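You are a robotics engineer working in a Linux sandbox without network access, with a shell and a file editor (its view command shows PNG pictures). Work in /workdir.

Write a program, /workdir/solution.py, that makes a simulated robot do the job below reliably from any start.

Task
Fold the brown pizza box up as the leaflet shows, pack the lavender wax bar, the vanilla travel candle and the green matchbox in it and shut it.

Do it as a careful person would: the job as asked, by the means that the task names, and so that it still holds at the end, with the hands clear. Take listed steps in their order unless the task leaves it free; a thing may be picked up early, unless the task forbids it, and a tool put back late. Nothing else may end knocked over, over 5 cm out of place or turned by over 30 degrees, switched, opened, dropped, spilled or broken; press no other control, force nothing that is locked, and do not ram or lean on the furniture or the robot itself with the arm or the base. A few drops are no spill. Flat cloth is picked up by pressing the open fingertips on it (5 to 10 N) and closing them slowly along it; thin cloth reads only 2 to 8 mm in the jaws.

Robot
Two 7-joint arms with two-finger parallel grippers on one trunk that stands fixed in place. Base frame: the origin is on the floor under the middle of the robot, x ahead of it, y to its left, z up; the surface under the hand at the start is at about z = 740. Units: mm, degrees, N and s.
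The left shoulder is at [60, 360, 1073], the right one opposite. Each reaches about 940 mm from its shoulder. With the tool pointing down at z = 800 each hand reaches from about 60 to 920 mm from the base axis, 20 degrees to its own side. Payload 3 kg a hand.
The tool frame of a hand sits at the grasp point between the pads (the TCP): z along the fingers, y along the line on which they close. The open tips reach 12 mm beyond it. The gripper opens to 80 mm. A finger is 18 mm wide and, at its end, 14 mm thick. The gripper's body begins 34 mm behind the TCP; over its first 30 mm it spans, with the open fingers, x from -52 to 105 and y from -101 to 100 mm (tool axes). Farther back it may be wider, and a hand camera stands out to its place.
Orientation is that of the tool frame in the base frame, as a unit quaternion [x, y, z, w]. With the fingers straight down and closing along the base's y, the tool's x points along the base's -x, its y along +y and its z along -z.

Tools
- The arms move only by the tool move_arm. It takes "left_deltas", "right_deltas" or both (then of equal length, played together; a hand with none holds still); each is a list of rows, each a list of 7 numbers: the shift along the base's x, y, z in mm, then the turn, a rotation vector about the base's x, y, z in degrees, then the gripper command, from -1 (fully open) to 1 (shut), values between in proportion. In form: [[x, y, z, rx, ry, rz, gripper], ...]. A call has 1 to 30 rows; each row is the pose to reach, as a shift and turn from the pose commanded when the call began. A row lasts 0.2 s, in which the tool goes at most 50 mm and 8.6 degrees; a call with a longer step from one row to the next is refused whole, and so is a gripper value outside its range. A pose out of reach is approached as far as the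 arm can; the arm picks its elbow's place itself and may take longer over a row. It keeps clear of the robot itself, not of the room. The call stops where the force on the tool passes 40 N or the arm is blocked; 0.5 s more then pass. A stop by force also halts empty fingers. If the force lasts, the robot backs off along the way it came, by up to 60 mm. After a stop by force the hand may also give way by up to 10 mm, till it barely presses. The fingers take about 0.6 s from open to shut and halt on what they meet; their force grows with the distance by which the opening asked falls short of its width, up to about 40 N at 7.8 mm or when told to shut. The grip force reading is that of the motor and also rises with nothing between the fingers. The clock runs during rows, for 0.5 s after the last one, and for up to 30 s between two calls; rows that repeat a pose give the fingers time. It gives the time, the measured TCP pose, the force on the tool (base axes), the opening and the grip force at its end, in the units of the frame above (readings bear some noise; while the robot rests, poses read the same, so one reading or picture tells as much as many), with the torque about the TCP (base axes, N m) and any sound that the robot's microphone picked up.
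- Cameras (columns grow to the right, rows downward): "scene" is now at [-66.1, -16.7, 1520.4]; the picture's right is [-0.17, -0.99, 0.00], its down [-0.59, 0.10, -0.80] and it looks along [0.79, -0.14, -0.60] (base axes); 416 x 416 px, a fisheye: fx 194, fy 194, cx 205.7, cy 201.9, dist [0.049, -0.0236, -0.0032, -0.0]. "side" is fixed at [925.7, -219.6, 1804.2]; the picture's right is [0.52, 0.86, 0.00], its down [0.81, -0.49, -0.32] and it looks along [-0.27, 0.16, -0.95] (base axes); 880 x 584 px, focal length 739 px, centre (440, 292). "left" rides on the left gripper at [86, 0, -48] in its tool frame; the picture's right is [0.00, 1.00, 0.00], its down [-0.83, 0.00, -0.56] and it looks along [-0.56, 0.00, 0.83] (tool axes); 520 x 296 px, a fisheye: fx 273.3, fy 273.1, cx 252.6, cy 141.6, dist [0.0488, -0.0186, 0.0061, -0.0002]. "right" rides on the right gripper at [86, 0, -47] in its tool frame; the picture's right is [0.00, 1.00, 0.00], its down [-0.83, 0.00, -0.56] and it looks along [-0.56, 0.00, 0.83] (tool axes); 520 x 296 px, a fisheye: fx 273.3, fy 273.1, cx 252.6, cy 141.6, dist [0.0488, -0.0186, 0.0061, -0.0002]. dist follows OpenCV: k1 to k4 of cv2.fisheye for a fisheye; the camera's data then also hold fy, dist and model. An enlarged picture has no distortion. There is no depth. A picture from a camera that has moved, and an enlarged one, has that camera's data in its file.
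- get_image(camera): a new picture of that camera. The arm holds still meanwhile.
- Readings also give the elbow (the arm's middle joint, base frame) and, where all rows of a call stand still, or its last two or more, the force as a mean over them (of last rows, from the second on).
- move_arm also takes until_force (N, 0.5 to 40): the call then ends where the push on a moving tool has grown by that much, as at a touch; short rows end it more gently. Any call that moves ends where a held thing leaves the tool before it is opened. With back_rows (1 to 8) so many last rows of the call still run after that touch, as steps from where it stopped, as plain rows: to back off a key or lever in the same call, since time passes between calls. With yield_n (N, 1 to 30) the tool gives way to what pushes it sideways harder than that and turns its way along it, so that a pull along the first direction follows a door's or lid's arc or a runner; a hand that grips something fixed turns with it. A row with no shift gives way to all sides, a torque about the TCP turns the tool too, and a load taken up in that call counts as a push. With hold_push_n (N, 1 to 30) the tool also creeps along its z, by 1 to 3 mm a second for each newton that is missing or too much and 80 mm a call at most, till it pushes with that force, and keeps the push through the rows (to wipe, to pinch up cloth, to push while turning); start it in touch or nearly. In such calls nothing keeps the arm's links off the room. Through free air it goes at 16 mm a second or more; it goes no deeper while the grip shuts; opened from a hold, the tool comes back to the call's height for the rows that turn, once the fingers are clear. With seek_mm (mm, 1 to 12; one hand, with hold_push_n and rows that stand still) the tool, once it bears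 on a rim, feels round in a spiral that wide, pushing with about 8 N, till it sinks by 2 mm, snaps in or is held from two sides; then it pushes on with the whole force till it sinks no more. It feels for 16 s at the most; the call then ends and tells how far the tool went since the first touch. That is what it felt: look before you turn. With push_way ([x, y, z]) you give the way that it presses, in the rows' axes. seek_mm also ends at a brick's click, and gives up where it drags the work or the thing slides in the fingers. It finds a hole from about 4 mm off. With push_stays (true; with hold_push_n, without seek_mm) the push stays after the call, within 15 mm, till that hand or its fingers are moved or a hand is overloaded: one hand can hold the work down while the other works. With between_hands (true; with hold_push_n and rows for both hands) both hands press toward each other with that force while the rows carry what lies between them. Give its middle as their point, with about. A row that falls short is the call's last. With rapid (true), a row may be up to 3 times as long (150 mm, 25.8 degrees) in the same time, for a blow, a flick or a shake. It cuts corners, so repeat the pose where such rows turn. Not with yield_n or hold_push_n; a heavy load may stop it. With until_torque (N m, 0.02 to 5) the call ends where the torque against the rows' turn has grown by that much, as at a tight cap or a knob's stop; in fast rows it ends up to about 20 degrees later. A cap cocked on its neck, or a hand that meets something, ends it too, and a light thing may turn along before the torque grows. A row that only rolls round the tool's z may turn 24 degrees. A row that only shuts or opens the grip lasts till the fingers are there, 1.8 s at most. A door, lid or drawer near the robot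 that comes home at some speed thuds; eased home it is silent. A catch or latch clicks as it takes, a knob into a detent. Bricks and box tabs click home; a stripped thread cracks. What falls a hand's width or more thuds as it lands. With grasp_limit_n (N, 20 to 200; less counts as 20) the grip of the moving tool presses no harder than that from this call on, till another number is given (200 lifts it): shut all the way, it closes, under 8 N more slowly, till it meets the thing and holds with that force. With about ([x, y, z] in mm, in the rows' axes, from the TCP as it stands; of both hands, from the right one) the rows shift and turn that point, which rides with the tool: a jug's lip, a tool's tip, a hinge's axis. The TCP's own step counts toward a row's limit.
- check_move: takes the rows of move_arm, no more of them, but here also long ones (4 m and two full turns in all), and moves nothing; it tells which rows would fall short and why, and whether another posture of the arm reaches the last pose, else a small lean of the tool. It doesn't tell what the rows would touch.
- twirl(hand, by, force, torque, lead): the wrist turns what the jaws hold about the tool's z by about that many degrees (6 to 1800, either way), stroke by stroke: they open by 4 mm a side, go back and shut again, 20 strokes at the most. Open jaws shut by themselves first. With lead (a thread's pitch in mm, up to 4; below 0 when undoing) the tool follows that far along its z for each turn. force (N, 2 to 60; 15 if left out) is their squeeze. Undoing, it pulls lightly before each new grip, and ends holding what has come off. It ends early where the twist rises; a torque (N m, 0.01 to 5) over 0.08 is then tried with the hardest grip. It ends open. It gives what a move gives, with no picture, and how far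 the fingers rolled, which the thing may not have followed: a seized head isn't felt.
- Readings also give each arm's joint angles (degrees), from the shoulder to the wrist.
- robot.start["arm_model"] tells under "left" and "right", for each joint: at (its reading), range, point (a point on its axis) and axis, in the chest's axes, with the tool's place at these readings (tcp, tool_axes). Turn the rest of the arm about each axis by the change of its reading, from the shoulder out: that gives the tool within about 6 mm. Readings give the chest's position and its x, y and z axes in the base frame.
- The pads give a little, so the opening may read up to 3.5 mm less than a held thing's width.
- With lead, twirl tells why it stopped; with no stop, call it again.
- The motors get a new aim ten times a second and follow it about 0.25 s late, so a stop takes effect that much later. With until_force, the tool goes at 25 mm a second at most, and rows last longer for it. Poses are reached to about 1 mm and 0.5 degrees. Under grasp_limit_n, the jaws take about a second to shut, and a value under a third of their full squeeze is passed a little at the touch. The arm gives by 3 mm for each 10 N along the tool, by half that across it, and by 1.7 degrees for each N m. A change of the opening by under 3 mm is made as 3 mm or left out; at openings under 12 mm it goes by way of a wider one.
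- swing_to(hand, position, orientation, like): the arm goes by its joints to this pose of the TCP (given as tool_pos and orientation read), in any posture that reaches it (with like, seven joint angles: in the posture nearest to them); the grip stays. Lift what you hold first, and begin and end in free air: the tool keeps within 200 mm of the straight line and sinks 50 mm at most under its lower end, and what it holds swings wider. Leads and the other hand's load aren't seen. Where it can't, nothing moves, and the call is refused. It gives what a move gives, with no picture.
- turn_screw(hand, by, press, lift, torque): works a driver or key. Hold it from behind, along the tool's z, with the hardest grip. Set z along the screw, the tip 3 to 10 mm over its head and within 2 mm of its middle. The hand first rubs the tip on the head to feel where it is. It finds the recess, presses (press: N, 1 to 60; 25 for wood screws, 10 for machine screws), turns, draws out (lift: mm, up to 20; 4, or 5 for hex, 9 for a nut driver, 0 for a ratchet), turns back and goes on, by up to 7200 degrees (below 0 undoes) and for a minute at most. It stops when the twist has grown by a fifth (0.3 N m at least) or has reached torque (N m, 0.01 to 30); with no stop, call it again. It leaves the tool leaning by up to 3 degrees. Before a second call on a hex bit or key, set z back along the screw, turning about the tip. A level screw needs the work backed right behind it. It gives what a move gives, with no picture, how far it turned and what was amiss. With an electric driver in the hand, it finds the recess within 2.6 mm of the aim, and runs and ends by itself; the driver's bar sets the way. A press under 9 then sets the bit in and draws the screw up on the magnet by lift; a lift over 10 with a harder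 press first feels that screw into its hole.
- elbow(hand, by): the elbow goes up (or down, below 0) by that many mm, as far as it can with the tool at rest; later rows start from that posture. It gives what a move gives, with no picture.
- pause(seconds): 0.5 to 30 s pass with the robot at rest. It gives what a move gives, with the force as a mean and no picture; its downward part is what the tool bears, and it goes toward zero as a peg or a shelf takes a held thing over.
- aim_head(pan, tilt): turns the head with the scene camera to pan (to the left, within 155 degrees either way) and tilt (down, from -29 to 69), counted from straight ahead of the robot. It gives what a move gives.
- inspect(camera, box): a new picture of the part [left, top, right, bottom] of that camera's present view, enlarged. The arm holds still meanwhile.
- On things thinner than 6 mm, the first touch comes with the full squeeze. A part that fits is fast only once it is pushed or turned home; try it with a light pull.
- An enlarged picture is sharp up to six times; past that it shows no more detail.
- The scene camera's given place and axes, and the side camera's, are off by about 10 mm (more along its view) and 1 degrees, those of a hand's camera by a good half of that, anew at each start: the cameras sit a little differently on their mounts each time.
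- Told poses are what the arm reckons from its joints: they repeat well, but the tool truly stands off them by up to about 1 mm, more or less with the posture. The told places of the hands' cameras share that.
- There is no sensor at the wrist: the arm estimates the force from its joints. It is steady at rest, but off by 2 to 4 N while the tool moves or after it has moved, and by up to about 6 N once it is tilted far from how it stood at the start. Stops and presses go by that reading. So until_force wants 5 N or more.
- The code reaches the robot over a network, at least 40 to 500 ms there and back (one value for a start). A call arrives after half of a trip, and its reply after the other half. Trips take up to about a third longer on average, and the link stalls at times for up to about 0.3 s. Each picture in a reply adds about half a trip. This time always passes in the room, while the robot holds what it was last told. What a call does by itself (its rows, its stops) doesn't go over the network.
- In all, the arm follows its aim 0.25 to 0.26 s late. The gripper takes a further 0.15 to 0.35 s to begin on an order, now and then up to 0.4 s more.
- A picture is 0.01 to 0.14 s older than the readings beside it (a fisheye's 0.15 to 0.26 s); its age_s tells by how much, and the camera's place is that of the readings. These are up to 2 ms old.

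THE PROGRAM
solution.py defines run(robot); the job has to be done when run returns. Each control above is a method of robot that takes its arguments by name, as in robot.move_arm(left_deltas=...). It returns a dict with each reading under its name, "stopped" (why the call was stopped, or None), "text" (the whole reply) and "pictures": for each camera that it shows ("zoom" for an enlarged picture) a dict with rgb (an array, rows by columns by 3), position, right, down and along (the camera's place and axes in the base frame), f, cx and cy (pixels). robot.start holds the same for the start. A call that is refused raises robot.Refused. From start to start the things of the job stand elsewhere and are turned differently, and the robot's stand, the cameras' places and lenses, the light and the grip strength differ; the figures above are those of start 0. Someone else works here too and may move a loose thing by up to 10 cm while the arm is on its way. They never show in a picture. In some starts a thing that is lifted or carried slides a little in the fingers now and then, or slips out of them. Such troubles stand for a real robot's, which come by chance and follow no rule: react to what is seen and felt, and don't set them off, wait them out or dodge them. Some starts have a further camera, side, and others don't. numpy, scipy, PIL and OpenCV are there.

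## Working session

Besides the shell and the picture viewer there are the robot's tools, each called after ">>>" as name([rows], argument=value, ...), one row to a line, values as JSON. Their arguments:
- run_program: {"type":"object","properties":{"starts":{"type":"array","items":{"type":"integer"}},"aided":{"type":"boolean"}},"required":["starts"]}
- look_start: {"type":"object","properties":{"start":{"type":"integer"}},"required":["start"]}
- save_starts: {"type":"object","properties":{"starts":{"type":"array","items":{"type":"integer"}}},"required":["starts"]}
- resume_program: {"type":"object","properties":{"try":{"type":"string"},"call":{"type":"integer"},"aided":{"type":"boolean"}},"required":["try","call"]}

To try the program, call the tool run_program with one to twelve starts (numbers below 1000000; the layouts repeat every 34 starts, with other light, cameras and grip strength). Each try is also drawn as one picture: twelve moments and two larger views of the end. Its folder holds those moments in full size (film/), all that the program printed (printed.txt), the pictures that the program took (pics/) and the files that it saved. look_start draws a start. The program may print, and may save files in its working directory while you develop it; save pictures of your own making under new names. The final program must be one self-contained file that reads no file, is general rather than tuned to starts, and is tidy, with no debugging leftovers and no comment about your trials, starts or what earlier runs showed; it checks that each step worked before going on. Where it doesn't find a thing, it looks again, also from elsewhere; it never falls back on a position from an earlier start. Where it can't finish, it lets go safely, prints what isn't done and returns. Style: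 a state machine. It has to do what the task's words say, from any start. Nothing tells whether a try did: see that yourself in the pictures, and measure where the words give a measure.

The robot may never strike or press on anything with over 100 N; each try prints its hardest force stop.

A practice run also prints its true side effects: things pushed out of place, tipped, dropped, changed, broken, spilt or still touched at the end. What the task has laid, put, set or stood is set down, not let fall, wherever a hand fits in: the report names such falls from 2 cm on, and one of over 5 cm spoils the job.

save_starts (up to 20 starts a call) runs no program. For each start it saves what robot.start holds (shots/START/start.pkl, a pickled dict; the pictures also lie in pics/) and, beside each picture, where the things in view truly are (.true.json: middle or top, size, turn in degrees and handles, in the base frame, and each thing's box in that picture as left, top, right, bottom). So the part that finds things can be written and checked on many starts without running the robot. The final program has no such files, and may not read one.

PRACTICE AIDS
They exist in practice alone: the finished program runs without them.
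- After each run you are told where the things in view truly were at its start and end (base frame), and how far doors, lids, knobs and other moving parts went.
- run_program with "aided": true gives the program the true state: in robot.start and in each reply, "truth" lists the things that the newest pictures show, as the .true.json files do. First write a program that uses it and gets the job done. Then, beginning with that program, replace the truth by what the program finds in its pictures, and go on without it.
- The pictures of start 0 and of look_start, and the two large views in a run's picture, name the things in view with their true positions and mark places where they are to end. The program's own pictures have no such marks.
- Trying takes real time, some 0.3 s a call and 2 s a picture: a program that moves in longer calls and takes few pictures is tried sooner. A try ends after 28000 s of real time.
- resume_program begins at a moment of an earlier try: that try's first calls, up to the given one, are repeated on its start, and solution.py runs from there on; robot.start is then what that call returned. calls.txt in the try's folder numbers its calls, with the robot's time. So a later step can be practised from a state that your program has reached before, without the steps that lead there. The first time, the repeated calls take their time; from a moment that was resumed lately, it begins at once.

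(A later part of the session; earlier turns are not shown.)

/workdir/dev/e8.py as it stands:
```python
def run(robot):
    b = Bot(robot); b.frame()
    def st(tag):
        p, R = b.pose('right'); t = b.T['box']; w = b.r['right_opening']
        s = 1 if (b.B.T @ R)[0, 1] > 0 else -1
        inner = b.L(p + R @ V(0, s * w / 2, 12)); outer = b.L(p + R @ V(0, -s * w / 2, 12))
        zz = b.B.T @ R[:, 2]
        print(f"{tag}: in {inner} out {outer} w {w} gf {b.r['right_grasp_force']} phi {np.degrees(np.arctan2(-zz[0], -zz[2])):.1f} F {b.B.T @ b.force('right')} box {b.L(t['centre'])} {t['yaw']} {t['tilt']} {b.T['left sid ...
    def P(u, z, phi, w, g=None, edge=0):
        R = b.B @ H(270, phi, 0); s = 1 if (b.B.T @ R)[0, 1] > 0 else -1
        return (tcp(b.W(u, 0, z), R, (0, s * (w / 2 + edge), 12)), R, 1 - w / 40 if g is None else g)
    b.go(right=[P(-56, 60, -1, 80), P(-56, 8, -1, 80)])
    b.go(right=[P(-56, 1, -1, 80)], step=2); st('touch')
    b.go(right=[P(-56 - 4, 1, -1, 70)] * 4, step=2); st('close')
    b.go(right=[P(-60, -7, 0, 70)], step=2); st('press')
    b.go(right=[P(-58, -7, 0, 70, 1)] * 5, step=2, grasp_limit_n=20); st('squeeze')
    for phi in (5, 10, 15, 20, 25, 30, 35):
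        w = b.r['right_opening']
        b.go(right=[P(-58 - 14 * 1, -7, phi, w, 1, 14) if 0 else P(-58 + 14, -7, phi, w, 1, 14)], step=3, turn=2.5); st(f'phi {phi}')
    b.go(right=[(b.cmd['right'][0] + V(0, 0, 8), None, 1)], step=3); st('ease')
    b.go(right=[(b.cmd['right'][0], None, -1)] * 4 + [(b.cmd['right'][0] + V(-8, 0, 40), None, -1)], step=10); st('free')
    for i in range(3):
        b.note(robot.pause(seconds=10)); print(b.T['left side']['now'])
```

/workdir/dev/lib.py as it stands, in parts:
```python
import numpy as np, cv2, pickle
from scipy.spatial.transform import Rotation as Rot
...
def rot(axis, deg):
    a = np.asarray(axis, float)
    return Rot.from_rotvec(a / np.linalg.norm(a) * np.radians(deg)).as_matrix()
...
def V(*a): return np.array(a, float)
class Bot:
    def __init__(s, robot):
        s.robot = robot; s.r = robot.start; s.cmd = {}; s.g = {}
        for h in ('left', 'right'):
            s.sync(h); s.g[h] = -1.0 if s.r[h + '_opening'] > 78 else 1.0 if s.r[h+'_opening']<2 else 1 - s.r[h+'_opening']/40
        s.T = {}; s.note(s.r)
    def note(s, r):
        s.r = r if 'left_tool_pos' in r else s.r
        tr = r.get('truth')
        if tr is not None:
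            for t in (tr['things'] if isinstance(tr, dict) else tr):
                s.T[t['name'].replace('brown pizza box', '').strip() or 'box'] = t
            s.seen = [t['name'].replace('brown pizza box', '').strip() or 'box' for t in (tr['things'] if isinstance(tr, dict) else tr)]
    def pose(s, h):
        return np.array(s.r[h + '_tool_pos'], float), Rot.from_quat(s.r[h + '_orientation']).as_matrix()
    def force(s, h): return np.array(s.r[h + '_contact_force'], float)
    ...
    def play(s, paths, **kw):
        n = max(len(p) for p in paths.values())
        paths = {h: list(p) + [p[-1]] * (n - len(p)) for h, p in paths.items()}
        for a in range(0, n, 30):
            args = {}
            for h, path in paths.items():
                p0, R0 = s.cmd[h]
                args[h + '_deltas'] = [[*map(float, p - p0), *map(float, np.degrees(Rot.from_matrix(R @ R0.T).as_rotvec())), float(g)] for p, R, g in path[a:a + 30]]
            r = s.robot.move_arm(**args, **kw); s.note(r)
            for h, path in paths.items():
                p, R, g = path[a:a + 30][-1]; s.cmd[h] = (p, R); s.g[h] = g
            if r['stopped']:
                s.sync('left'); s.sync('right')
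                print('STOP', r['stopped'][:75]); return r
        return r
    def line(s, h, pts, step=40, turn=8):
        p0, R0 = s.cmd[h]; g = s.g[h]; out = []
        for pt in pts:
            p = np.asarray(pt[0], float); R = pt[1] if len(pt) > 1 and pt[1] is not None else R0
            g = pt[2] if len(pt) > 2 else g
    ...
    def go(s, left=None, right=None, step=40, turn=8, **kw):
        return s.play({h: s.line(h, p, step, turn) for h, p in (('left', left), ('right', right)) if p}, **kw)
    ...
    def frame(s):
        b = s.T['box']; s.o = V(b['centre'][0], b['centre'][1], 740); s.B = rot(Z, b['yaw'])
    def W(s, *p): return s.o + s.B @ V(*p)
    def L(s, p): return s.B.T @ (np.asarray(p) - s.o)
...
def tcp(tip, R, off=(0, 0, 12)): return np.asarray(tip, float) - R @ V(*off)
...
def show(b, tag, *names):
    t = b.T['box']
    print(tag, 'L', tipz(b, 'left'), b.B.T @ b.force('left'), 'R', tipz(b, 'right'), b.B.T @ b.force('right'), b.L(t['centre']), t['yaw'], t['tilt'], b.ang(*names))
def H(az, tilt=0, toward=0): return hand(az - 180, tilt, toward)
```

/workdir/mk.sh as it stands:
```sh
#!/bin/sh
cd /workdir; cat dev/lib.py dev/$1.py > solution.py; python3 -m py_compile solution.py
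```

>>> run_program(starts=[28], aided=true)

```text
start 28: the program ran to its end; ended at 55 s after 17 calls; force stops 0; side effects: none; picture: runs/017_start28/film.png
truly, at the start (base frame, mm): brown pizza box middle [598.0, 5.0, 741.0], turned 0.0 degrees; lavender wax bar middle [671.0, -320.0, 749.0], turned -143.0 degrees; brown pizza box inside top [598.0, 7.0, 743.0], turned 0.0 degrees; vanilla travel candle middle [507.0, -354.0, 751.0], turned -128.0 degrees; green matchbox middle [715.0, -224.0, 748.0], turned -108.0 degrees; brown pizza box left side middle [493.0, 4.0, 741.0], turned to 0.0 degrees (shut 90.0, open 0.0); brown pizza box left back ear middle [492.0, 114.0, 741.0], turned to 0.0 degrees (shut 90.0, open 0.0); brown pizza box back wall middle [598.0, 116.0, 741.0], turned to -0.0 degrees (shut 90.0, open 0.0); brown pizza box left front ear middle [493.0, -108.0, 741.0], turned to -0.0 degrees (shut 90.0, open 0.0); brown pizza box left lid wing middle [501.0, 224.0, 741.0], turned to 0.0 degrees (shut 90.0, open 0.0); brown pizza box front wall middle [599.0, -106.0, 741.0], turned to -0.0 degrees (shut 90.0, open 0.0); brown pizza box lid middle [597.0, 221.0, 741.0], turned to 0.0 degrees (shut 90.0, open 0.0); brown pizza box wall top middle [599.0, -133.0, 741.0], turned to -0.0 degrees (shut 90.0, open 0.0); brown pizza box right side middle [704.0, 6.0, 741.0], turned to 0.0 degrees (shut 90.0, open 0.0); brown pizza box right back ear middle [703.0, 116.0, 741.0], turned to 0.0 degrees (shut 90.0, open 0.0); brown pizza box inner wall middle [599.0, -160.0, 741.0], turned to 0.0 degrees (shut 90.0, open 0.0)
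truly, at the end (base frame, mm): brown pizza box middle [598.0, 5.0, 741.0], turned 0.0 degrees; lavender wax bar middle [671.0, -320.0, 749.0], turned -143.0 degrees; brown pizza box inside top [598.0, 7.0, 743.0], turned 0.0 degrees; vanilla travel candle middle [507.0, -354.0, 751.0], turned -128.0 degrees; green matchbox middle [715.0, -224.0, 748.0], turned -108.0 degrees; brown pizza box front wall middle [599.0, -106.0, 741.0], turned to -0.0 degrees (shut 90.0, open 0.0); brown pizza box wall top middle [599.0, -133.0, 741.0], turned to -0.0 degrees (shut 90.0, open 0.0); brown pizza box left front ear middle [493.0, -108.0, 741.0], turned to -0.0 degrees (shut 90.0, open 0.0); brown pizza box inner wall middle [599.0, -160.0, 741.0], turned to 0.0 degrees (shut 90.0, open 0.0); brown pizza box left side middle [493.0, 4.0, 741.0], turned to 0.0 degrees (shut 90.0, open 0.0); brown pizza box right front ear middle [704.0, -107.0, 741.0], turned to -0.0 degrees (shut 90.0, open 0.0); brown pizza box right side middle [704.0, 6.0, 741.0], turned to 0.0 degrees (shut 90.0, open 0.0); brown pizza box left back ear middle [492.0, 114.0, 741.0], turned to 0.0 degrees (shut 90.0, open 0.0); brown pizza box back wall middle [598.0, 116.0, 741.0], turned to -0.0 degrees (shut 90.0, open 0.0); brown pizza box right back ear middle [703.0, 116.0, 741.0], turned to 0.0 degrees (shut 90.0, open 0.0); brown pizza box left lid wing middle [501.0, 224.0, 741.0], turned to 0.0 degrees (shut 90.0, open 0.0)
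truly, parts that move: brown pizza box left side turns from 90 (shut) to 0 (open) degrees: 0 at the start, 0 to 0 on the way, 0 at the end; brown pizza box left back ear turns from 90 (shut) to 0 (open) degrees: 0 at the start, 0 to 0 on the way, 0 at the end; brown pizza box back wall turns from 90 (shut) to 0 (open) degrees: -0 at the start, -0 to -0 on the way, -0 at the end; brown pizza box left front ear turns from 90 (shut) to 0 (open) degrees: -0 at the start, -0 to -0 on the way, -0 at the end; brown pizza box left lid wing turns from 90 (shut) to 0 (open) degrees: 0 at the start, 0 to 0 on the way, 0 at the end; brown pizza box front wall turns from 90 (shut) to 0 (open) degrees: -0 at the start, -0 to -0 on the way, -0 at the end; brown pizza box lid turns from 90 (shut) to 0 (open) degrees: 0 at the start, 0 to 0 on the way, 0 at the end; brown pizza box wall top turns from 90 (shut) to 0 (open) degrees: -0 at the start, -0 to -0 on the way, -0 at the end
touch: in [ -47.9 -117.2  108.1] out [-121.1  -84.9  106.9] w 80.0 gf 0.0 phi -0.8 F [ 0.3 -0.9  0.3] box [0. 0. 1.] 0.0 0 0.0
close: in [ -51.5 -115.9  107.8] out [-115.6  -87.6  106.8] w 70.1 gf 0.0 phi -0.8 F [ 0.1 -0.3  0.4] box [0. 0. 1.] 0.0 0 0.0
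press: in [ -52.  -116.   100.1] out [-116.1  -87.7  100.5] w 70.1 gf 0.0 phi 0.4 F [-0.3 -0.7  0.4] box [0. 0. 1.] 0.0 0 0.0
squeeze: in [ -60.  -110.9   99.8] out [-102.3  -92.2  100. ] w 46.2 gf 0.1 phi 0.4 F [-0.9 -0.3  0.2] box [0. 0. 1.] 0.0 0 0.0
phi 5: in [ -69.6 -101.8  103.4] out [ -69.6 -101.8  103.4] w 0.0 gf 22.7 phi 5.5 F [-1.3  0.5  0.3] box [0. 0. 1.] 0.0 0 0.0
phi 10: in [ -46.2 -101.3  102.5] out [ -46.2 -101.3  102.5] w 0.0 gf 22.4 phi 10.3 F [-0.3  0.7 -1.1] box [0. 0. 1.] 0.0 0 0.0
phi 15: in [ -45.7 -102.2  103.6] out [ -45.7 -102.2  103.6] w 0.0 gf 23.2 phi 15.2 F [-0.2  0.8 -0.8] box [0. 0. 1.] 0.0 0 0.0
phi 20: in [ -45.7 -101.   104.8] out [ -45.7 -101.   104.8] w 0.0 gf 22.7 phi 20.1 F [0.1 0.2 0.2] box [0. 0. 1.] 0.0 0 0.0
phi 25: in [ -45.  -101.9  105.9] out [ -45.  -101.9  105.9] w 0.0 gf 22.4 phi 25.1 F [-0.7  1.1  0.9] box [0. 0. 1.] 0.0 0 0.0
phi 30: in [ -44.8 -101.9  107.2] out [ -44.8 -101.9  107.2] w 0.0 gf 22.8 phi 30.3 F [-1.5  0.6  1.7] box [0. 0. 1.] 0.0 0 0.0
phi 35: in [ -45.  -101.4  108.2] out [ -45.  -101.4  108.2] w 0.0 gf 22.3 phi 35.2 F [-2.  1.  2.] box [0. 0. 1.] 0.0 0 0.0
ease: in [ -44.3 -101.5  115.9] out [ -44.3 -101.5  115.9] w 0.0 gf 22.9 phi 35.1 F [-2.2  1.   0.8] box [0. 0. 1.] 0.0 0 0.0
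free: in [ -22.2 -117.3  135.2] out [-82.2 -85.3 177.3] w 80.0 gf 0.0 phi 35.1 F [-1.   1.8  0.4] box [0. 0. 1.] 0.0 0 0.0
0.0
0.0
0.0
```

```bash
cd /workdir; cut -c1-700 runs/017_start28/calls.txt | head -5
```

```text
1 2.4 s move_arm
2 3.8 s move_arm
3 5.2 s move_arm
4 6.5 s move_arm
5 8.1 s move_arm
```

View /workdir/runs/017_start28/film.png

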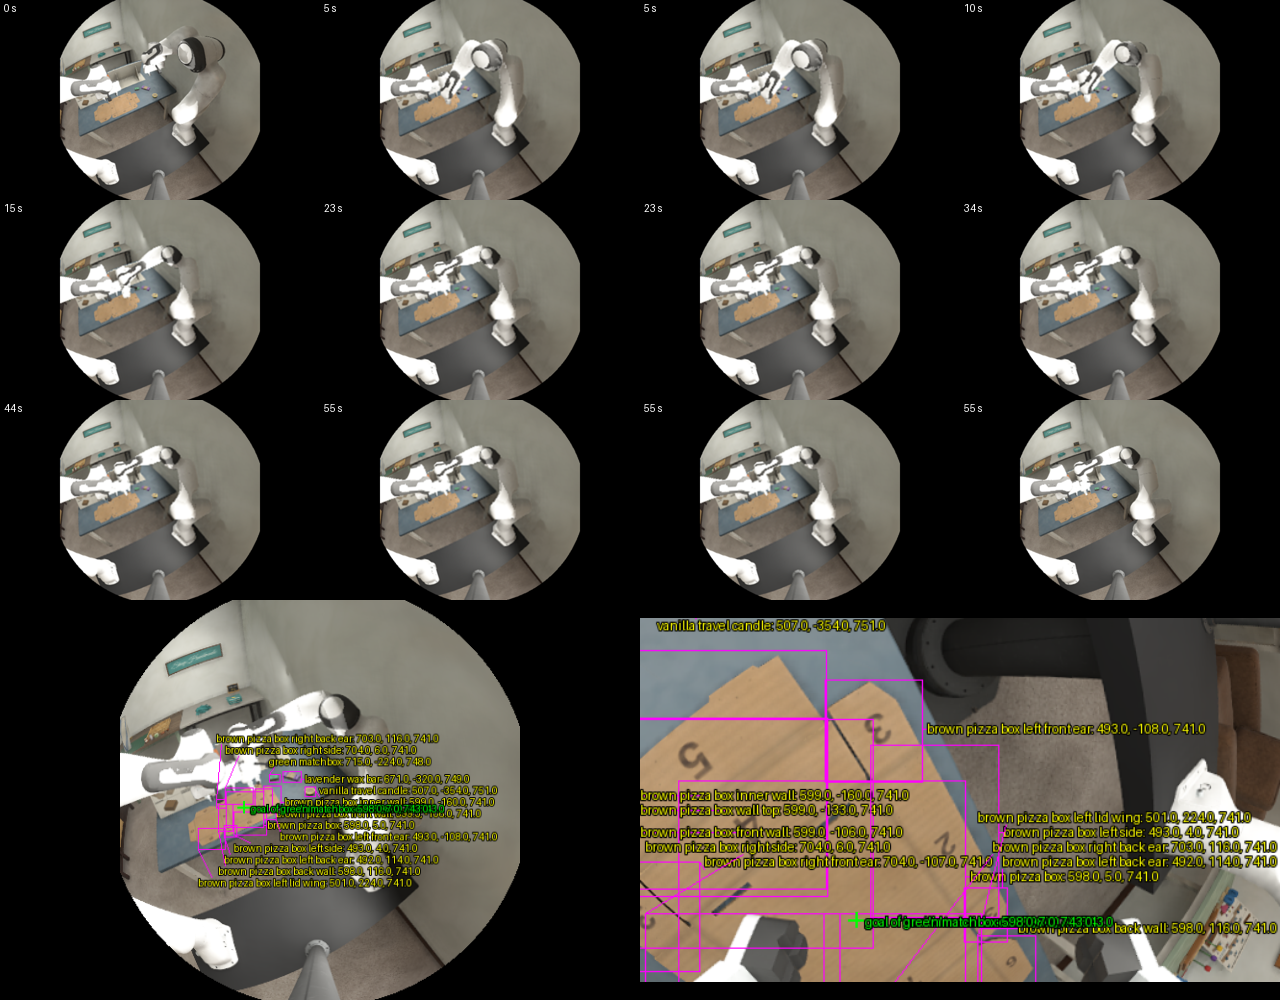

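```bash
cd /workdir; python3 - <<'EOF'
s=open('dev/lib.py').read()
s=s.replace("""                print('STOP', r['stopped'][:75]); return r
""","""                print('STOP', r['stopped'][:75]); return r
            odd = [l for l in r['text'].split('\\n') if not re.match(r'(time_s|left_|right_|chest|head pan|truth)', l)]
            if odd and ' '.join(odd).strip() not in s.said:
                s.said.add(' '.join(odd).strip()); print('TEXT', ' | '.join(odd)[:300])
""")
s=s.replace("import numpy as np, cv2, pickle","import numpy as np, cv2, pickle, re")
s=s.replace("s.T = {}; s.note(s.r)","s.T = {}; s.said = set(); s.note(s.r)")
s+='''
def park(b, *hands):
    b.go(**{h: [(V(450, 420 if h == 'left' else -420, 1000), H(90 if h == 'left' else 270), -1)] for h in hands})
'''
open('dev/lib.py','w').write(s)
s=open('dev/e8.py').read()
s=s.replace("b = Bot(robot); b.frame()","b = Bot(robot); b.frame(); park(b, 'left')")
open('dev/e8.py','w').write(s)
EOF
./mk.sh e8
```

```text
(no output)
```

>>> run_program(starts=[28], aided=true)

```text
start 28: the program ran to its end; ended at 59 s after 18 calls; force stops 2, the hardest at 42 N; side effects: none; picture: runs/018_start28/film.png
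truly, at the start (base frame, mm): brown pizza box middle [598.0, 5.0, 741.0], turned 0.0 degrees; lavender wax bar middle [671.0, -320.0, 749.0], turned -143.0 degrees; brown pizza box inside top [598.0, 7.0, 743.0], turned 0.0 degrees; vanilla travel candle middle [507.0, -354.0, 751.0], turned -128.0 degrees; green matchbox middle [715.0, -224.0, 748.0], turned -108.0 degrees; brown pizza box left side middle [493.0, 4.0, 741.0], turned to 0.0 degrees (shut 90.0, open 0.0); brown pizza box left back ear middle [492.0, 114.0, 741.0], turned to 0.0 degrees (shut 90.0, open 0.0); brown pizza box back wall middle [598.0, 116.0, 741.0], turned to -0.0 degrees (shut 90.0, open 0.0); brown pizza box left front ear middle [493.0, -108.0, 741.0], turned to -0.0 degrees (shut 90.0, open 0.0); brown pizza box left lid wing middle [501.0, 224.0, 741.0], turned to 0.0 degrees (shut 90.0, open 0.0); brown pizza box front wall middle [599.0, -106.0, 741.0], turned to -0.0 degrees (shut 90.0, open 0.0); brown pizza box lid middle [597.0, 221.0, 741.0], turned to 0.0 degrees (shut 90.0, open 0.0); brown pizza box wall top middle [599.0, -133.0, 741.0], turned to -0.0 degrees (shut 90.0, open 0.0); brown pizza box right side middle [704.0, 6.0, 741.0], turned to 0.0 degrees (shut 90.0, open 0.0); brown pizza box right back ear middle [703.0, 116.0, 741.0], turned to 0.0 degrees (shut 90.0, open 0.0); brown pizza box inner wall middle [599.0, -160.0, 741.0], turned to 0.0 degrees (shut 90.0, open 0.0)
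truly, at the end (base frame, mm): brown pizza box middle [633.0, 14.0, 741.0], turned 1.0 degrees; lavender wax bar middle [671.0, -320.0, 749.0], turned -143.0 degrees; brown pizza box inside top [633.0, 15.0, 743.0], turned 1.0 degrees; vanilla travel candle middle [507.0, -354.0, 751.0], turned -128.0 degrees; green matchbox middle [715.0, -224.0, 748.0], turned -108.0 degrees; brown pizza box left side middle [528.0, 12.0, 742.0], turned to 0.8 degrees (shut 90.0, open 0.0); brown pizza box left front ear middle [529.0, -100.0, 742.0], turned to 0.4 degrees (shut 90.0, open 0.0); brown pizza box left back ear middle [526.0, 123.0, 742.0], turned to 0.8 degrees (shut 90.0, open 0.0); brown pizza box front wall middle [634.0, -97.0, 742.0], turned to 0.5 degrees (shut 90.0, open 0.0); brown pizza box back wall middle [632.0, 124.0, 742.0], turned to 0.0 degrees (shut 90.0, open 0.0); brown pizza box wall top middle [635.0, -125.0, 742.0], turned to -0.1 degrees (shut 90.0, open 0.0); brown pizza box inner wall middle [635.0, -151.0, 742.0], turned to -0.0 degrees (shut 90.0, open 0.0); brown pizza box right side middle [739.0, 15.0, 742.0], turned to 0.2 degrees (shut 90.0, open 0.0); brown pizza box right back ear middle [737.0, 125.0, 742.0], turned to 0.4 degrees (shut 90.0, open 0.0); brown pizza box right front ear middle [740.0, -98.0, 742.0], turned to 0.4 degrees (shut 90.0, open 0.0); brown pizza box left lid wing middle [535.0, 232.0, 742.0], turned to 0.1 degrees (shut 90.0, open 0.0)
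truly, parts that move: brown pizza box left side turns from 90 (shut) to 0 (open) degrees: 0 at the start, 0 to 0.8 on the way, 0.8 at the end; brown pizza box left back ear turns from 90 (shut) to 0 (open) degrees: 0 at the start, 0 to 0.8 on the way, 0.8 at the end; brown pizza box back wall turns from 90 (shut) to 0 (open) degrees: -0 at the start, -0 to 0.1 on the way, 0 at the end; brown pizza box left front ear turns from 90 (shut) to 0 (open) degrees: -0 at the start, -0 to 0.4 on the way, 0.4 at the end; brown pizza box left lid wing turns from 90 (shut) to 0 (open) degrees: 0 at the start, 0 to 0.1 on the way, 0.1 at the end; brown pizza box front wall turns from 90 (shut) to 0 (open) degrees: -0 at the start, -0 to 0.5 on the way, 0.5 at the end; brown pizza box lid turns from 90 (shut) to 0 (open) degrees: 0 at the start, 0 to 0 on the way, 0 at the end; brown pizza box wall top turns from 90 (shut) to 0 (open) degrees: -0 at the start, -0.1 to -0 on the way, -0.1 at the end
TEXT left joints allow a turn about the tool's z of: [150.0, -220.0]
TEXT right joints allow a turn about the tool's z of: [210.0, -200.0]
touch: in [-55.9   0.5   3. ] out [-135.9    0.5    1. ] w 80.0 gf 0.1 phi -1.4 F [-0.9 -1.1  4.2] box [0. 0. 1.] 0.0 0 0.0
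close: in [-59.7   0.5   3. ] out [-130.1    0.5    1.4] w 70.4 gf 2.4 phi -1.3 F [-1.  -1.7  4.4] box [-1.  0.  1.] 0.0 0 0.0
press: in [-58.8   1.1   2.7] out [-129.2    1.1    1.1] w 70.4 gf 1.7 phi -1.3 F [-6.1 -5.4 19.2] box [0. 1. 1.] 0.0 0 0.0
squeeze: in [-58.    1.5   3.1] out [-128.1    1.7    1.5] w 70.1 gf 16.7 phi -1.3 F [-7.3 -4.1 19.5] box [1. 1. 1.] 0.0 0 0.0
STOP stopped in row 2 (right hand): the force on the tool passed its limit at 40
phi 5: in [-58.    1.5   3.9] out [-123.7    1.7    5.7] w 65.7 gf 0.1 phi 1.6 F [-0.2 -1.2 -1. ] box [6. 1. 1.] 0.0 0 0.6
TEXT right joints allow a turn about the tool's z of: [210.0, -190.0] | stops so far: 1, the hardest at 40 N
phi 10: in [-76.5   1.8   4.8] out [-98.5   1.9   8.6] w 22.3 gf 1.4 phi 9.7 F [ 3.4 -0.7  9.1] box [-11.   1.   1.] -1.0 0 0.6
TEXT right joints allow a turn about the tool's z of: [200.0, -180.0] | stops so far: 1, the hardest at 40 N
phi 15: in [-69.8   2.7   4.8] out [-69.8   2.7   4.8] w 0.0 gf 30.4 phi 15.1 F [-7.7  0.8 15.6] box [-4.  2.  1.] 0.0 0 0.6
phi 20: in [-58.3   3.    5.6] out [-58.3   3.    5.6] w 0.0 gf 30.2 phi 20.1 F [-9.7  0.8 20. ] box [7. 3. 1.] 0.0 0 0.6
phi 25: in [-57.6   3.2   6.4] out [-57.6   3.2   6.4] w 0.0 gf 29.7 phi 25.2 F [-6.5  0.  20.2] box [7. 3. 1.] 0.0 0 0.6
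TEXT right joints allow a turn about the tool's z of: [190.0, -170.0] | stops so far: 1, the hardest at 40 N
phi 30: in [-56.6   3.2   8.5] out [-56.6   3.2   8.5] w 0.0 gf 30.6 phi 29.6 F [-8.9  0.2 19.7] box [8. 3. 1.] 0.0 0 0.6
phi 35: in [-53.4   4.   11.7] out [-53.4   4.   11.7] w 0.0 gf 30.2 phi 31.6 F [-10.1   1.5  25.6] box [10.  3.  1.] 0.0 0 0.6
ease: in [-53.2   3.   15. ] out [-53.2   3.   15. ] w 0.0 gf 30.5 phi 33.2 F [-1.5  3.9 13.6] box [11.  3.  1.] 0.0 0 0.6
STOP stopped in row 1 (right hand): the force on the tool passed its limit at 42
free: in [-19.1   7.7  10.1] out [-81.2   6.9  48.9] w 73.2 gf 0.0 phi 32.0 F [-0.4  2.4  6.4] box [37.  9.  1.] 1.0 0 0.8
0.8
0.8
0.8
```

```bash
cd /workdir; python3 - <<'EOF'
s=open('dev/lib.py').read()
s=s.replace("truth)', l)]","truth|left joints|right joints|stops so far)', l)]")
s+='''
def check(b, **paths):
    args = {}
    for h, path in paths.items():
        p0, R0 = b.cmd[h]
        args[h + '_deltas'] = [[*map(float, q[0] - p0), *map(float, np.degrees(Rot.from_matrix(q[1] @ R0.T).as_rotvec())), float(b.g[h])] for q in path]
    return b.robot.check_move(**args)
'''
open('dev/lib.py','w').write(s)
EOF
cat > dev/e9.py <<'EOF'
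def run(robot):
    b = Bot(robot); b.frame(); park(b, 'left', 'right')
    b.go(left=[(b.W(0, 200, 80), H(90), -1)], right=[(b.W(0, -200, 80), H(270), 1)])
    first = True
    for name, RL, ul, RR, ur in (
        ('u/u 25/25 same', H(90, 25, 90), 0, H(270, 25, 270), 0),
        ('u/u 25/25 far', H(90, 25, 90), 0, H(270, 25, 270), 140),
        ('u/u 25/25 near', H(90, 25, 90), 0, H(270, 25, 270), -140),
        ('u/u 25/0 far', H(90, 25, 90), 0, H(270), 140),
        ('u/u 25/0 near', H(90, 25, 90), 0, H(270), -140),
        ('u/u 0/0 same', H(90), 0, H(270), 0),
        ('u/u 0/0 far', H(90), 0, H(270), 140),
        ('u/u 0/0 near', H(90), 0, H(270), -140),
        ('v/v 0/0 far', H(180), 0, H(360), 140),
        ('v/v 0/0 near', H(0), 0, H(180), -140),
        ('v/v 15/0 far', H(180, 15, 180), 0, H(360), 140),
        ('v/v 15/0 near', H(0, 15, 0), 0, H(180), -140),
        ('d/d 15/0 far', H(135, 20, 135), 0, H(315), 140),
        ('d/d 15/0 near', H(45, 20, 45), 0, H(225), -140),
        ):
        dv = np.arange(180, -30, -10)
        r = check(b, left=[(tcp(b.W(ul, d / 2, 20), RL), RL) for d in dv], right=[(tcp(b.W(ur, -d / 2, 20), RR), RR) for d in dv])
        if first: print(r); first = False
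        print(name, '::', r['text'][:170].replace('\n', ' | '))
EOF
./mk.sh e9
```

```text
(no output)
```

>>> run_program(starts=[28])

```text
start 28: the program crashed; ended at 0 s after 0 calls; force stops 0; side effects: none; picture: runs/019_start28/film.png
truly, at the start (base frame, mm): brown pizza box middle [598.0, 5.0, 741.0], turned 0.0 degrees; lavender wax bar middle [671.0, -320.0, 749.0], turned -143.0 degrees; brown pizza box inside top [598.0, 7.0, 743.0], turned 0.0 degrees; vanilla travel candle middle [507.0, -354.0, 751.0], turned -128.0 degrees; green matchbox middle [715.0, -224.0, 748.0], turned -108.0 degrees; brown pizza box left side middle [493.0, 4.0, 741.0], turned to 0.0 degrees (shut 90.0, open 0.0); brown pizza box left back ear middle [492.0, 114.0, 741.0], turned to 0.0 degrees (shut 90.0, open 0.0); brown pizza box back wall middle [598.0, 116.0, 741.0], turned to -0.0 degrees (shut 90.0, open 0.0); brown pizza box left front ear middle [493.0, -108.0, 741.0], turned to -0.0 degrees (shut 90.0, open 0.0); brown pizza box left lid wing middle [501.0, 224.0, 741.0], turned to 0.0 degrees (shut 90.0, open 0.0); brown pizza box front wall middle [599.0, -106.0, 741.0], turned to -0.0 degrees (shut 90.0, open 0.0); brown pizza box lid middle [597.0, 221.0, 741.0], turned to 0.0 degrees (shut 90.0, open 0.0); brown pizza box wall top middle [599.0, -133.0, 741.0], turned to -0.0 degrees (shut 90.0, open 0.0); brown pizza box right side middle [704.0, 6.0, 741.0], turned to 0.0 degrees (shut 90.0, open 0.0); brown pizza box right back ear middle [703.0, 116.0, 741.0], turned to 0.0 degrees (shut 90.0, open 0.0); brown pizza box inner wall middle [599.0, -160.0, 741.0], turned to 0.0 degrees (shut 90.0, open 0.0)
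truly, at the end (base frame, mm): brown pizza box middle [598.0, 5.0, 741.0], turned 0.0 degrees; lavender wax bar middle [671.0, -320.0, 749.0], turned -143.0 degrees; brown pizza box inside top [598.0, 7.0, 743.0], turned 0.0 degrees; vanilla travel candle middle [507.0, -354.0, 751.0], turned -128.0 degrees; green matchbox middle [715.0, -224.0, 748.0], turned -108.0 degrees; brown pizza box left side middle [493.0, 4.0, 741.0], turned to 0.0 degrees (shut 90.0, open 0.0); brown pizza box left back ear middle [492.0, 114.0, 741.0], turned to 0.0 degrees (shut 90.0, open 0.0); brown pizza box back wall middle [598.0, 116.0, 741.0], turned to -0.0 degrees (shut 90.0, open 0.0); brown pizza box left front ear middle [493.0, -108.0, 741.0], turned to -0.0 degrees (shut 90.0, open 0.0); brown pizza box left lid wing middle [501.0, 224.0, 741.0], turned to 0.0 degrees (shut 90.0, open 0.0); brown pizza box front wall middle [599.0, -106.0, 741.0], turned to -0.0 degrees (shut 90.0, open 0.0); brown pizza box lid middle [597.0, 221.0, 741.0], turned to 0.0 degrees (shut 90.0, open 0.0); brown pizza box wall top middle [599.0, -133.0, 741.0], turned to -0.0 degrees (shut 90.0, open 0.0); brown pizza box right side middle [704.0, 6.0, 741.0], turned to 0.0 degrees (shut 90.0, open 0.0); brown pizza box right back ear middle [703.0, 116.0, 741.0], turned to 0.0 degrees (shut 90.0, open 0.0); brown pizza box inner wall middle [599.0, -160.0, 741.0], turned to 0.0 degrees (shut 90.0, open 0.0)
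truly, parts that move: brown pizza box left side turns from 90 (shut) to 0 (open) degrees: 0 at the start, 0 to 0 on the way, 0 at the end; brown pizza box left back ear turns from 90 (shut) to 0 (open) degrees: 0 at the start, 0 to 0 on the way, 0 at the end; brown pizza box back wall turns from 90 (shut) to 0 (open) degrees: -0 at the start, -0 to -0 on the way, -0 at the end; brown pizza box left front ear turns from 90 (shut) to 0 (open) degrees: -0 at the start, -0 to -0 on the way, -0 at the end; brown pizza box left lid wing turns from 90 (shut) to 0 (open) degrees: 0 at the start, 0 to 0 on the way, 0 at the end; brown pizza box front wall turns from 90 (shut) to 0 (open) degrees: -0 at the start, -0 to -0 on the way, -0 at the end; brown pizza box lid turns from 90 (shut) to 0 (open) degrees: 0 at the start, 0 to 0 on the way, 0 at the end; brown pizza box wall top turns from 90 (shut) to 0 (open) degrees: -0 at the start, -0 to -0 on the way, -0 at the end
Traceback (most recent call last):
  File "solution.py", line 90, in run
    b = Bot(robot); b.frame(); park(b, 'left', 'right')
                    ~~~~~~~^^
  File "solution.py", line 65, in frame
    b = s.T['box']; s.o = V(b['centre'][0], b['centre'][1], 740); s.B = rot(Z, b['yaw'])
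        ~~~^^^^^^^
KeyError: 'box'
```

>>> run_program(starts=[28], aided=true)

```text
start 28: the program ran to its end; ended at 8 s after 16 calls; force stops 0; side effects: none; picture: runs/020_start28/film.png
truly, at the start (base frame, mm): brown pizza box middle [598.0, 5.0, 741.0], turned 0.0 degrees; lavender wax bar middle [671.0, -320.0, 749.0], turned -143.0 degrees; brown pizza box inside top [598.0, 7.0, 743.0], turned 0.0 degrees; vanilla travel candle middle [507.0, -354.0, 751.0], turned -128.0 degrees; green matchbox middle [715.0, -224.0, 748.0], turned -108.0 degrees; brown pizza box left side middle [493.0, 4.0, 741.0], turned to 0.0 degrees (shut 90.0, open 0.0); brown pizza box left back ear middle [492.0, 114.0, 741.0], turned to 0.0 degrees (shut 90.0, open 0.0); brown pizza box back wall middle [598.0, 116.0, 741.0], turned to -0.0 degrees (shut 90.0, open 0.0); brown pizza box left front ear middle [493.0, -108.0, 741.0], turned to -0.0 degrees (shut 90.0, open 0.0); brown pizza box left lid wing middle [501.0, 224.0, 741.0], turned to 0.0 degrees (shut 90.0, open 0.0); brown pizza box front wall middle [599.0, -106.0, 741.0], turned to -0.0 degrees (shut 90.0, open 0.0); brown pizza box lid middle [597.0, 221.0, 741.0], turned to 0.0 degrees (shut 90.0, open 0.0); brown pizza box wall top middle [599.0, -133.0, 741.0], turned to -0.0 degrees (shut 90.0, open 0.0); brown pizza box right side middle [704.0, 6.0, 741.0], turned to 0.0 degrees (shut 90.0, open 0.0); brown pizza box right back ear middle [703.0, 116.0, 741.0], turned to 0.0 degrees (shut 90.0, open 0.0); brown pizza box inner wall middle [599.0, -160.0, 741.0], turned to 0.0 degrees (shut 90.0, open 0.0)
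truly, at the end (base frame, mm): brown pizza box middle [598.0, 5.0, 741.0], turned 0.0 degrees; lavender wax bar middle [671.0, -320.0, 749.0], turned -143.0 degrees; brown pizza box inside top [598.0, 7.0, 743.0], turned 0.0 degrees; vanilla travel candle middle [507.0, -354.0, 751.0], turned -128.0 degrees; green matchbox middle [715.0, -224.0, 748.0], turned -108.0 degrees; brown pizza box lid middle [597.0, 221.0, 741.0], turned to 0.0 degrees (shut 90.0, open 0.0); brown pizza box inner wall middle [599.0, -160.0, 741.0], turned to 0.0 degrees (shut 90.0, open 0.0); brown pizza box wall top middle [599.0, -133.0, 741.0], turned to -0.0 degrees (shut 90.0, open 0.0); brown pizza box back wall middle [598.0, 116.0, 741.0], turned to -0.0 degrees (shut 90.0, open 0.0); brown pizza box front wall middle [599.0, -106.0, 741.0], turned to -0.0 degrees (shut 90.0, open 0.0); brown pizza box right lid wing middle [692.0, 225.0, 741.0], turned to 0.0 degrees (shut 90.0, open 0.0); brown pizza box left lid wing middle [501.0, 224.0, 741.0], turned to 0.0 degrees (shut 90.0, open 0.0); brown pizza box lid flap middle [596.0, 322.0, 741.0], turned to 0.0 degrees (shut 90.0, open 0.0); brown pizza box left front ear middle [493.0, -108.0, 741.0], turned to -0.0 degrees (shut 90.0, open 0.0); brown pizza box right back ear middle [703.0, 116.0, 741.0], turned to 0.0 degrees (shut 90.0, open 0.0); brown pizza box right front ear middle [704.0, -107.0, 741.0], turned to -0.0 degrees (shut 90.0, open 0.0)
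truly, parts that move: brown pizza box left side turns from 90 (shut) to 0 (open) degrees: 0 at the start, 0 to 0 on the way, 0 at the end; brown pizza box left back ear turns from 90 (shut) to 0 (open) degrees: 0 at the start, 0 to 0 on the way, 0 at the end; brown pizza box back wall turns from 90 (shut) to 0 (open) degrees: -0 at the start, -0 to -0 on the way, -0 at the end; brown pizza box left front ear turns from 90 (shut) to 0 (open) degrees: -0 at the start, -0 to -0 on the way, -0 at the end; brown pizza box left lid wing turns from 90 (shut) to 0 (open) degrees: 0 at the start, 0 to 0 on the way, 0 at the end; brown pizza box front wall turns from 90 (shut) to 0 (open) degrees: -0 at the start, -0 to -0 on the way, -0 at the end; brown pizza box lid turns from 90 (shut) to 0 (open) degrees: 0 at the start, 0 to 0 on the way, 0 at the end; brown pizza box wall top turns from 90 (shut) to 0 (open) degrees: -0 at the start, -0 to -0 on the way, -0 at the end
0], 'moves': 'turns', 'axis': [1.0, 0.01, 0.0], 'pivot': [598.0, 92.0, 741.0], 'now': -0.0, 'shut_open': [90.0, 0.0]}, {'name': 'brown pizza box front wall', 'centre': [599.0, -106.0, 741.0], 'moves': 'turns', 'axis': [-1.0, -0.01, 0.0], 'pivot': [599.0, -82.0, 741.0], 'now': -0.0, 'shut_open': [90.0, 0.0]}, {'name': 'brown pizza box right lid wing', 'centre': [692.0, 225.0, 741.0], 'handles': [[706.0, 236.0, 741.0]], 'moves': 'turns', 'axis': [0.01, -1.0, 0.0], 'pivot': [674.0, 222.0, 741.0], 'now': 0.0, 'shut_open': [90.0, 0.0]}, {'name': 'brown pizza box left lid wing', 'centre': [501.0, 224.0, 741.0], 'handles': [[488.0, 235.0, 741.0]], 'moves': 'turns', 'axis': [-0.01, 1.0, 0.0], 'pivot': [520.0, 221.0, 741.0], 'now': 0.0, 'shut_open': [90.0, 0.0]}, {'name': 'brown pizza box lid flap', 'centre': [596.0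, 322.0, 741.0], 'handles': [[596.0, 335.0, 741.0]], 'moves': 'turns', 'axis': [1.0, 0.01, 0.0], 'pivot': [596.0, 303.0, 741.0], 'now': 0.0, 'shut_open': [90.0, 0.0]}, {'name': 'brown pizza box left front ear', 'centre': [493.0, -108.0, 741.0], 'handles': [[503.0, -131.0, 741.0]], 'moves': 'turns', 'axis': [-1.0, -0.01, 0.0], 'pivot': [492.0, -79.0, 741.0], 'now': -0.0, 'shut_open': [90.0, 0.0]}, {'name': 'brown pizza box right back ear', 'centre': [703.0, 116.0, 741.0], 'handles': [[699.0, 136.0, 741.0]], 'moves': 'turns', 'axis': [1.0, 0.01, 0.0], 'pivot': [704.0, 89.0, 741.0], 'now': 0.0, 'shut_open': [90.0, 0.0]}, {'name': 'brown pizza box left back ear', 'centre': [492.0, 114.0, 741.0], 'handles': [[502.0, 135.0, 741.0]], 'moves': 'turns', 'axis': [1.0, 0.01, 0.0], 'pivot': [491.0, 87.0, 741.0], 'now': 0.0, 'shut_open': [90.0, 0.0]}], 'pictures': {}}
u/u 25/25 same :: every row is in reach
u/u 25/25 far :: every row is in reach
u/u 25/25 near :: every row is in reach
u/u 25/0 far :: every row is in reach
u/u 25/0 near :: every row is in reach
u/u 0/0 same :: every row is in reach
u/u 0/0 far :: every row is in reach
u/u 0/0 near :: every row is in reach
v/v 0/0 far :: left hand would fall short: row 8 (row 8: the arm would meet the other arm; short by 4.0 mm and 0.0 degrees; another posture of the arm reaches the last pose)
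v/v 0/0 near :: every row is in reach
v/v 15/0 far :: left hand would fall short: row 12 (row 12: the arm would meet the other arm; short by 4.0 mm and 0.0 degrees; another posture of the arm reaches the last pose)
v/v 15/0 near :: every row is in reach
d/d 15/0 far :: every row is in reach
d/d 15/0 near :: every row is in reach
```

```bash
cd /workdir; cat > dev/e9.py <<'EOF'
def run(robot):
    b = Bot(robot); b.frame(); park(b, 'left', 'right')
    b.go(left=[(b.W(0, 200, 80), H(90), -1)], right=[(b.W(0, -250, 80), H(270), 1)])
    for name, RL in (('L90/25', H(90, 25, 90)), ('L90/0', H(90)), ('L135/20', H(135, 20, 135)), ('L180/0', H(180)), ('L180/20', H(180, 20, 180)), ('L45/20', H(45, 20, 45)), ('L0/0', H(0)), ('L0/20', H(0, 20, 0))):
        b.go(left=[(tcp(b.W(0, 0, 15), RL), RL)])
        out = []
        for rn, RR, us in (('270/25', H(270, 25, 270), (-140, -70, 0, 70, 140)), ('270/0', H(270), (-140, -70, 0, 70, 140)), ('360', H(360), (70, 140)), ('180', H(180), (-140, -70, 140)), ('315', H(315), (70, 140)), ('225', H(225), (-140, -70))):
            res = []
            for ur in us:
                dv = np.arange(250, -50, -10)
                r = check(b, right=[(tcp(b.W(ur, -d, 15), RR), RR) for d in dv])
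                m = re.search(r'row (\d+)', r['text'])
                res.append(f"{ur}:{dv[int(m.group(1)) - 1] + 10 if m else 'any'}")
            out.append(rn + ' ' + ' '.join(res))
        print(name, ' | '.join(out))
EOF
./mk.sh e9
```

```text
(no output)
```

>>> run_program(starts=[28], aided=true)

```text
start 28: the program ran to its end; ended at 35 s after 162 calls; force stops 0; side effects: none; picture: runs/021_start28/film.png
truly, at the start (base frame, mm): brown pizza box middle [598.0, 5.0, 741.0], turned 0.0 degrees; lavender wax bar middle [671.0, -320.0, 749.0], turned -143.0 degrees; brown pizza box inside top [598.0, 7.0, 743.0], turned 0.0 degrees; vanilla travel candle middle [507.0, -354.0, 751.0], turned -128.0 degrees; green matchbox middle [715.0, -224.0, 748.0], turned -108.0 degrees; brown pizza box left side middle [493.0, 4.0, 741.0], turned to 0.0 degrees (shut 90.0, open 0.0); brown pizza box left back ear middle [492.0, 114.0, 741.0], turned to 0.0 degrees (shut 90.0, open 0.0); brown pizza box back wall middle [598.0, 116.0, 741.0], turned to -0.0 degrees (shut 90.0, open 0.0); brown pizza box left front ear middle [493.0, -108.0, 741.0], turned to -0.0 degrees (shut 90.0, open 0.0); brown pizza box left lid wing middle [501.0, 224.0, 741.0], turned to 0.0 degrees (shut 90.0, open 0.0); brown pizza box front wall middle [599.0, -106.0, 741.0], turned to -0.0 degrees (shut 90.0, open 0.0); brown pizza box lid middle [597.0, 221.0, 741.0], turned to 0.0 degrees (shut 90.0, open 0.0); brown pizza box wall top middle [599.0, -133.0, 741.0], turned to -0.0 degrees (shut 90.0, open 0.0); brown pizza box right side middle [704.0, 6.0, 741.0], turned to 0.0 degrees (shut 90.0, open 0.0); brown pizza box right back ear middle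 [703.0, 116.0, 741.0], turned to 0.0 degrees (shut 90.0, open 0.0); brown pizza box inner wall middle [599.0, -160.0, 741.0], turned to 0.0 degrees (shut 90.0, open 0.0)
truly, at the end (base frame, mm): brown pizza box middle [598.0, 5.0, 741.0], turned 0.0 degrees; lavender wax bar middle [671.0, -320.0, 749.0], turned -143.0 degrees; brown pizza box inside top [598.0, 7.0, 743.0], turned 0.0 degrees; vanilla travel candle middle [507.0, -354.0, 751.0], turned -128.0 degrees; green matchbox middle [715.0, -224.0, 748.0], turned -108.0 degrees; brown pizza box right side middle [704.0, 6.0, 741.0], turned to 0.0 degrees (shut 90.0, open 0.0); brown pizza box left side middle [493.0, 4.0, 741.0], turned to 0.0 degrees (shut 90.0, open 0.0); brown pizza box front wall middle [599.0, -106.0, 741.0], turned to -0.0 degrees (shut 90.0, open 0.0); brown pizza box back wall middle [598.0, 116.0, 741.0], turned to -0.0 degrees (shut 90.0, open 0.0); brown pizza box inner wall middle [599.0, -160.0, 741.0], turned to 0.0 degrees (shut 90.0, open 0.0); brown pizza box wall top middle [599.0, -133.0, 741.0], turned to -0.0 degrees (shut 90.0, open 0.0); brown pizza box right back ear middle [703.0, 116.0, 741.0], turned to 0.0 degrees (shut 90.0, open 0.0); brown pizza box right front ear middle [704.0, -107.0, 741.0], turned to -0.0 degrees (shut 90.0, open 0.0); brown pizza box left back ear middle [492.0, 114.0, 741.0], turned to 0.0 degrees (shut 90.0, open 0.0); brown pizza box left front ear middle [493.0, -108.0, 741.0], turned to -0.0 degrees (shut 90.0, open 0.0); brown pizza box lid middle [597.0, 221.0, 741.0], turned to 0.0 degrees (shut 90.0, open 0.0)
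truly, parts that move: brown pizza box left side turns from 90 (shut) to 0 (open) degrees: 0 at the start, 0 to 0 on the way, 0 at the end; brown pizza box left back ear turns from 90 (shut) to 0 (open) degrees: 0 at the start, 0 to 0 on the way, 0 at the end; brown pizza box back wall turns from 90 (shut) to 0 (open) degrees: -0 at the start, -0 to -0 on the way, -0 at the end; brown pizza box left front ear turns from 90 (shut) to 0 (open) degrees: -0 at the start, -0 to -0 on the way, -0 at the end; brown pizza box left lid wing turns from 90 (shut) to 0 (open) degrees: 0 at the start, 0 to 0 on the way, 0 at the end; brown pizza box front wall turns from 90 (shut) to 0 (open) degrees: -0 at the start, -0 to -0 on the way, -0 at the end; brown pizza box lid turns from 90 (shut) to 0 (open) degrees: 0 at the start, 0 to 0 on the way, 0 at the end; brown pizza box wall top turns from 90 (shut) to 0 (open) degrees: -0 at the start, -0 to -0 on the way, -0 at the end
L90/25 270/25 -140:-30 -70:-10 0:any 70:any 140:any | 270/0 -140:70 -70:90 0:60 70:60 140:20 | 360 70:50 140:20 | 180 -140:70 -70:90 140:20 | 315 70:50 140:20 | 225 -140:70 -70:90
L90/0 270/25 -140:50 -70:40 0:20 70:0 140:0 | 270/0 -140:130 -70:130 0:100 70:90 140:80 | 360 70:90 140:80 | 180 -140:130 -70:130 140:80 | 315 70:90 140:80 | 225 -140:130 -70:130
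L135/20 270/25 -140:50 -70:20 0:0 70:-30 140:any | 270/0 -140:130 -70:110 0:80 70:40 140:0 | 360 70:40 140:0 | 180 -140:130 -70:110 140:0 | 315 70:40 140:0 | 225 -140:130 -70:110
L180/0 270/25 -140:60 -70:70 0:40 70:30 140:0 | 270/0 -140:150 -70:160 0:120 70:120 140:80 | 360 70:120 140:80 | 180 -140:150 -70:160 140:80 | 315 70:120 140:80 | 225 -140:150 -70:160
L180/20 270/25 -140:90 -70:40 0:20 70:-20 140:any | 270/0 -140:170 -70:110 0:80 70:60 140:10 | 360 70:60 140:10 | 180 -140:190 -70:100 140:10 | 315 70:60 140:10 | 225 -140:160 -70:160
L45/20 270/25 -140:any -70:-20 0:-30 70:-20 140:any | 270/0 -140:30 -70:80 0:70 70:50 140:40 | 360 70:60 140:40 | 180 -140:30 -70:80 140:40 | 315 70:50 140:40 | 225 -140:30 -70:80
L0/0 270/25 -140:0 -70:0 0:20 70:0 140:10 | 270/0 -140:90 -70:80 0:100 70:60 140:90 | 360 70:60 140:80 | 180 -140:90 -70:80 140:90 | 315 70:60 140:80 | 225 -140:90 -70:80
L0/20 270/25 -140:any -70:10 0:10 70:30 140:0 | 270/0 -140:20 -70:110 0:110 70:100 140:90 | 360 70:120 140:90 | 180 -140:20 -70:110 140:90 | 315 70:110 140:90 | 225 -140:20 -70:110
```

```bash
cd /workdir; cat > dev/e10.py <<'EOF'
def run(robot):
    b = Bot(robot); b.frame(); park(b, 'left', 'right')
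    RL = b.B @ H(90, 25, 90)
    b.go(left=[(tcp(b.W(0, 25, 60), RL), RL, -1), (tcp(b.W(0, 25, 10), RL),)])
    b.go(left=[(tcp(b.W(0, 25, -3), RL),)], step=1.5)
    show(b, 'hold')
    def trial(s, name, R0, g, off, N, z0=0.0, top=14):
        side = 'right side' if s > 0 else 'left side'
        R = b.B @ R0; v = -25
        off = V(*off)
        def P(u, z): return (tcp(b.W(s * u, v, z), R, off), R, g)
        def now():
            p, Rr = b.pose('right'); q = b.L(p + Rr @ off); f = b.B.T @ b.force('right')
            return f"{s * q[0]:.1f},{q[2]:.1f} F {s * f[0]:.1f},{f[2]:.1f}"
        e = 129.6 + s * b.L(b.T['box']['centre'])[0]
        b.go(right=[P(e + 6, 40), P(e + 5, 5)])
        b.go(right=[P(e + 3, z0)], step=2); msg = f'{name} N{N}: e {e:.0f} dn {now()}'
        u = e - 1
        for i in range(12):
            b.go(right=[P(u, z0)], step=1.5)
            f = s * (b.B.T @ b.force('right'))[0]
            if f >= N - 0.7: break
            u -= np.clip((N - f) * 0.5, 0.7, 3)
        msg += f' | in {e - u:.1f} {now()}'
        for th in (top / 2, top):
            a = np.radians(th)
            b.go(right=[P(u - 48 * (1 - np.cos(a)), z0 + 48 * np.sin(a))], step=2)
            msg += f" | {now()} {b.T[side]['now']:.1f}"
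        b.go(right=[P(e + 5, 16), P(e + 6, 40)], step=10)
        print(msg, '|', b.T[side]['now'], b.L(b.T['box']['centre'])[:2], b.T['box']['yaw'])
    for s in (1, -1):
        b.go(right=[(b.cmd['right'][0] + V(0, 0, 30),)])
        out = 0 if s > 0 else 180
        def offs(R0, y, x=0):   # offset toward the card (inward) by y along the closing axis
            k = 1 if s * R0[0, 1] < 0 else -1
            return (x, k * y, 12)
        R0 = H(270); trial(s, 'back', R0, 1, offs(R0, 14), 8)
        R0 = H(270, 3, out + 180); trial(s, 'back-3', R0, 1, offs(R0, 14), 8)
        R0 = H(270, 20, 270); trial(s, 'back lean', R0, 1, offs(R0, 14, 9), 8)
        R0 = H(270, 2.7, out); trial(s, 'pad', R0, -1, offs(R0, -40), 8, 0.7)
        R0 = rot(Y, s * 2.7) @ H(270, 20, 270); trial(s, 'pad lean', R0, -1, offs(R0, -40, 9), 8, 0.7)
        b.go(right=[(b.cmd['right'][0] + V(0, -60, 10),)])
EOF
./mk.sh e10
```

```text
(no output)
```

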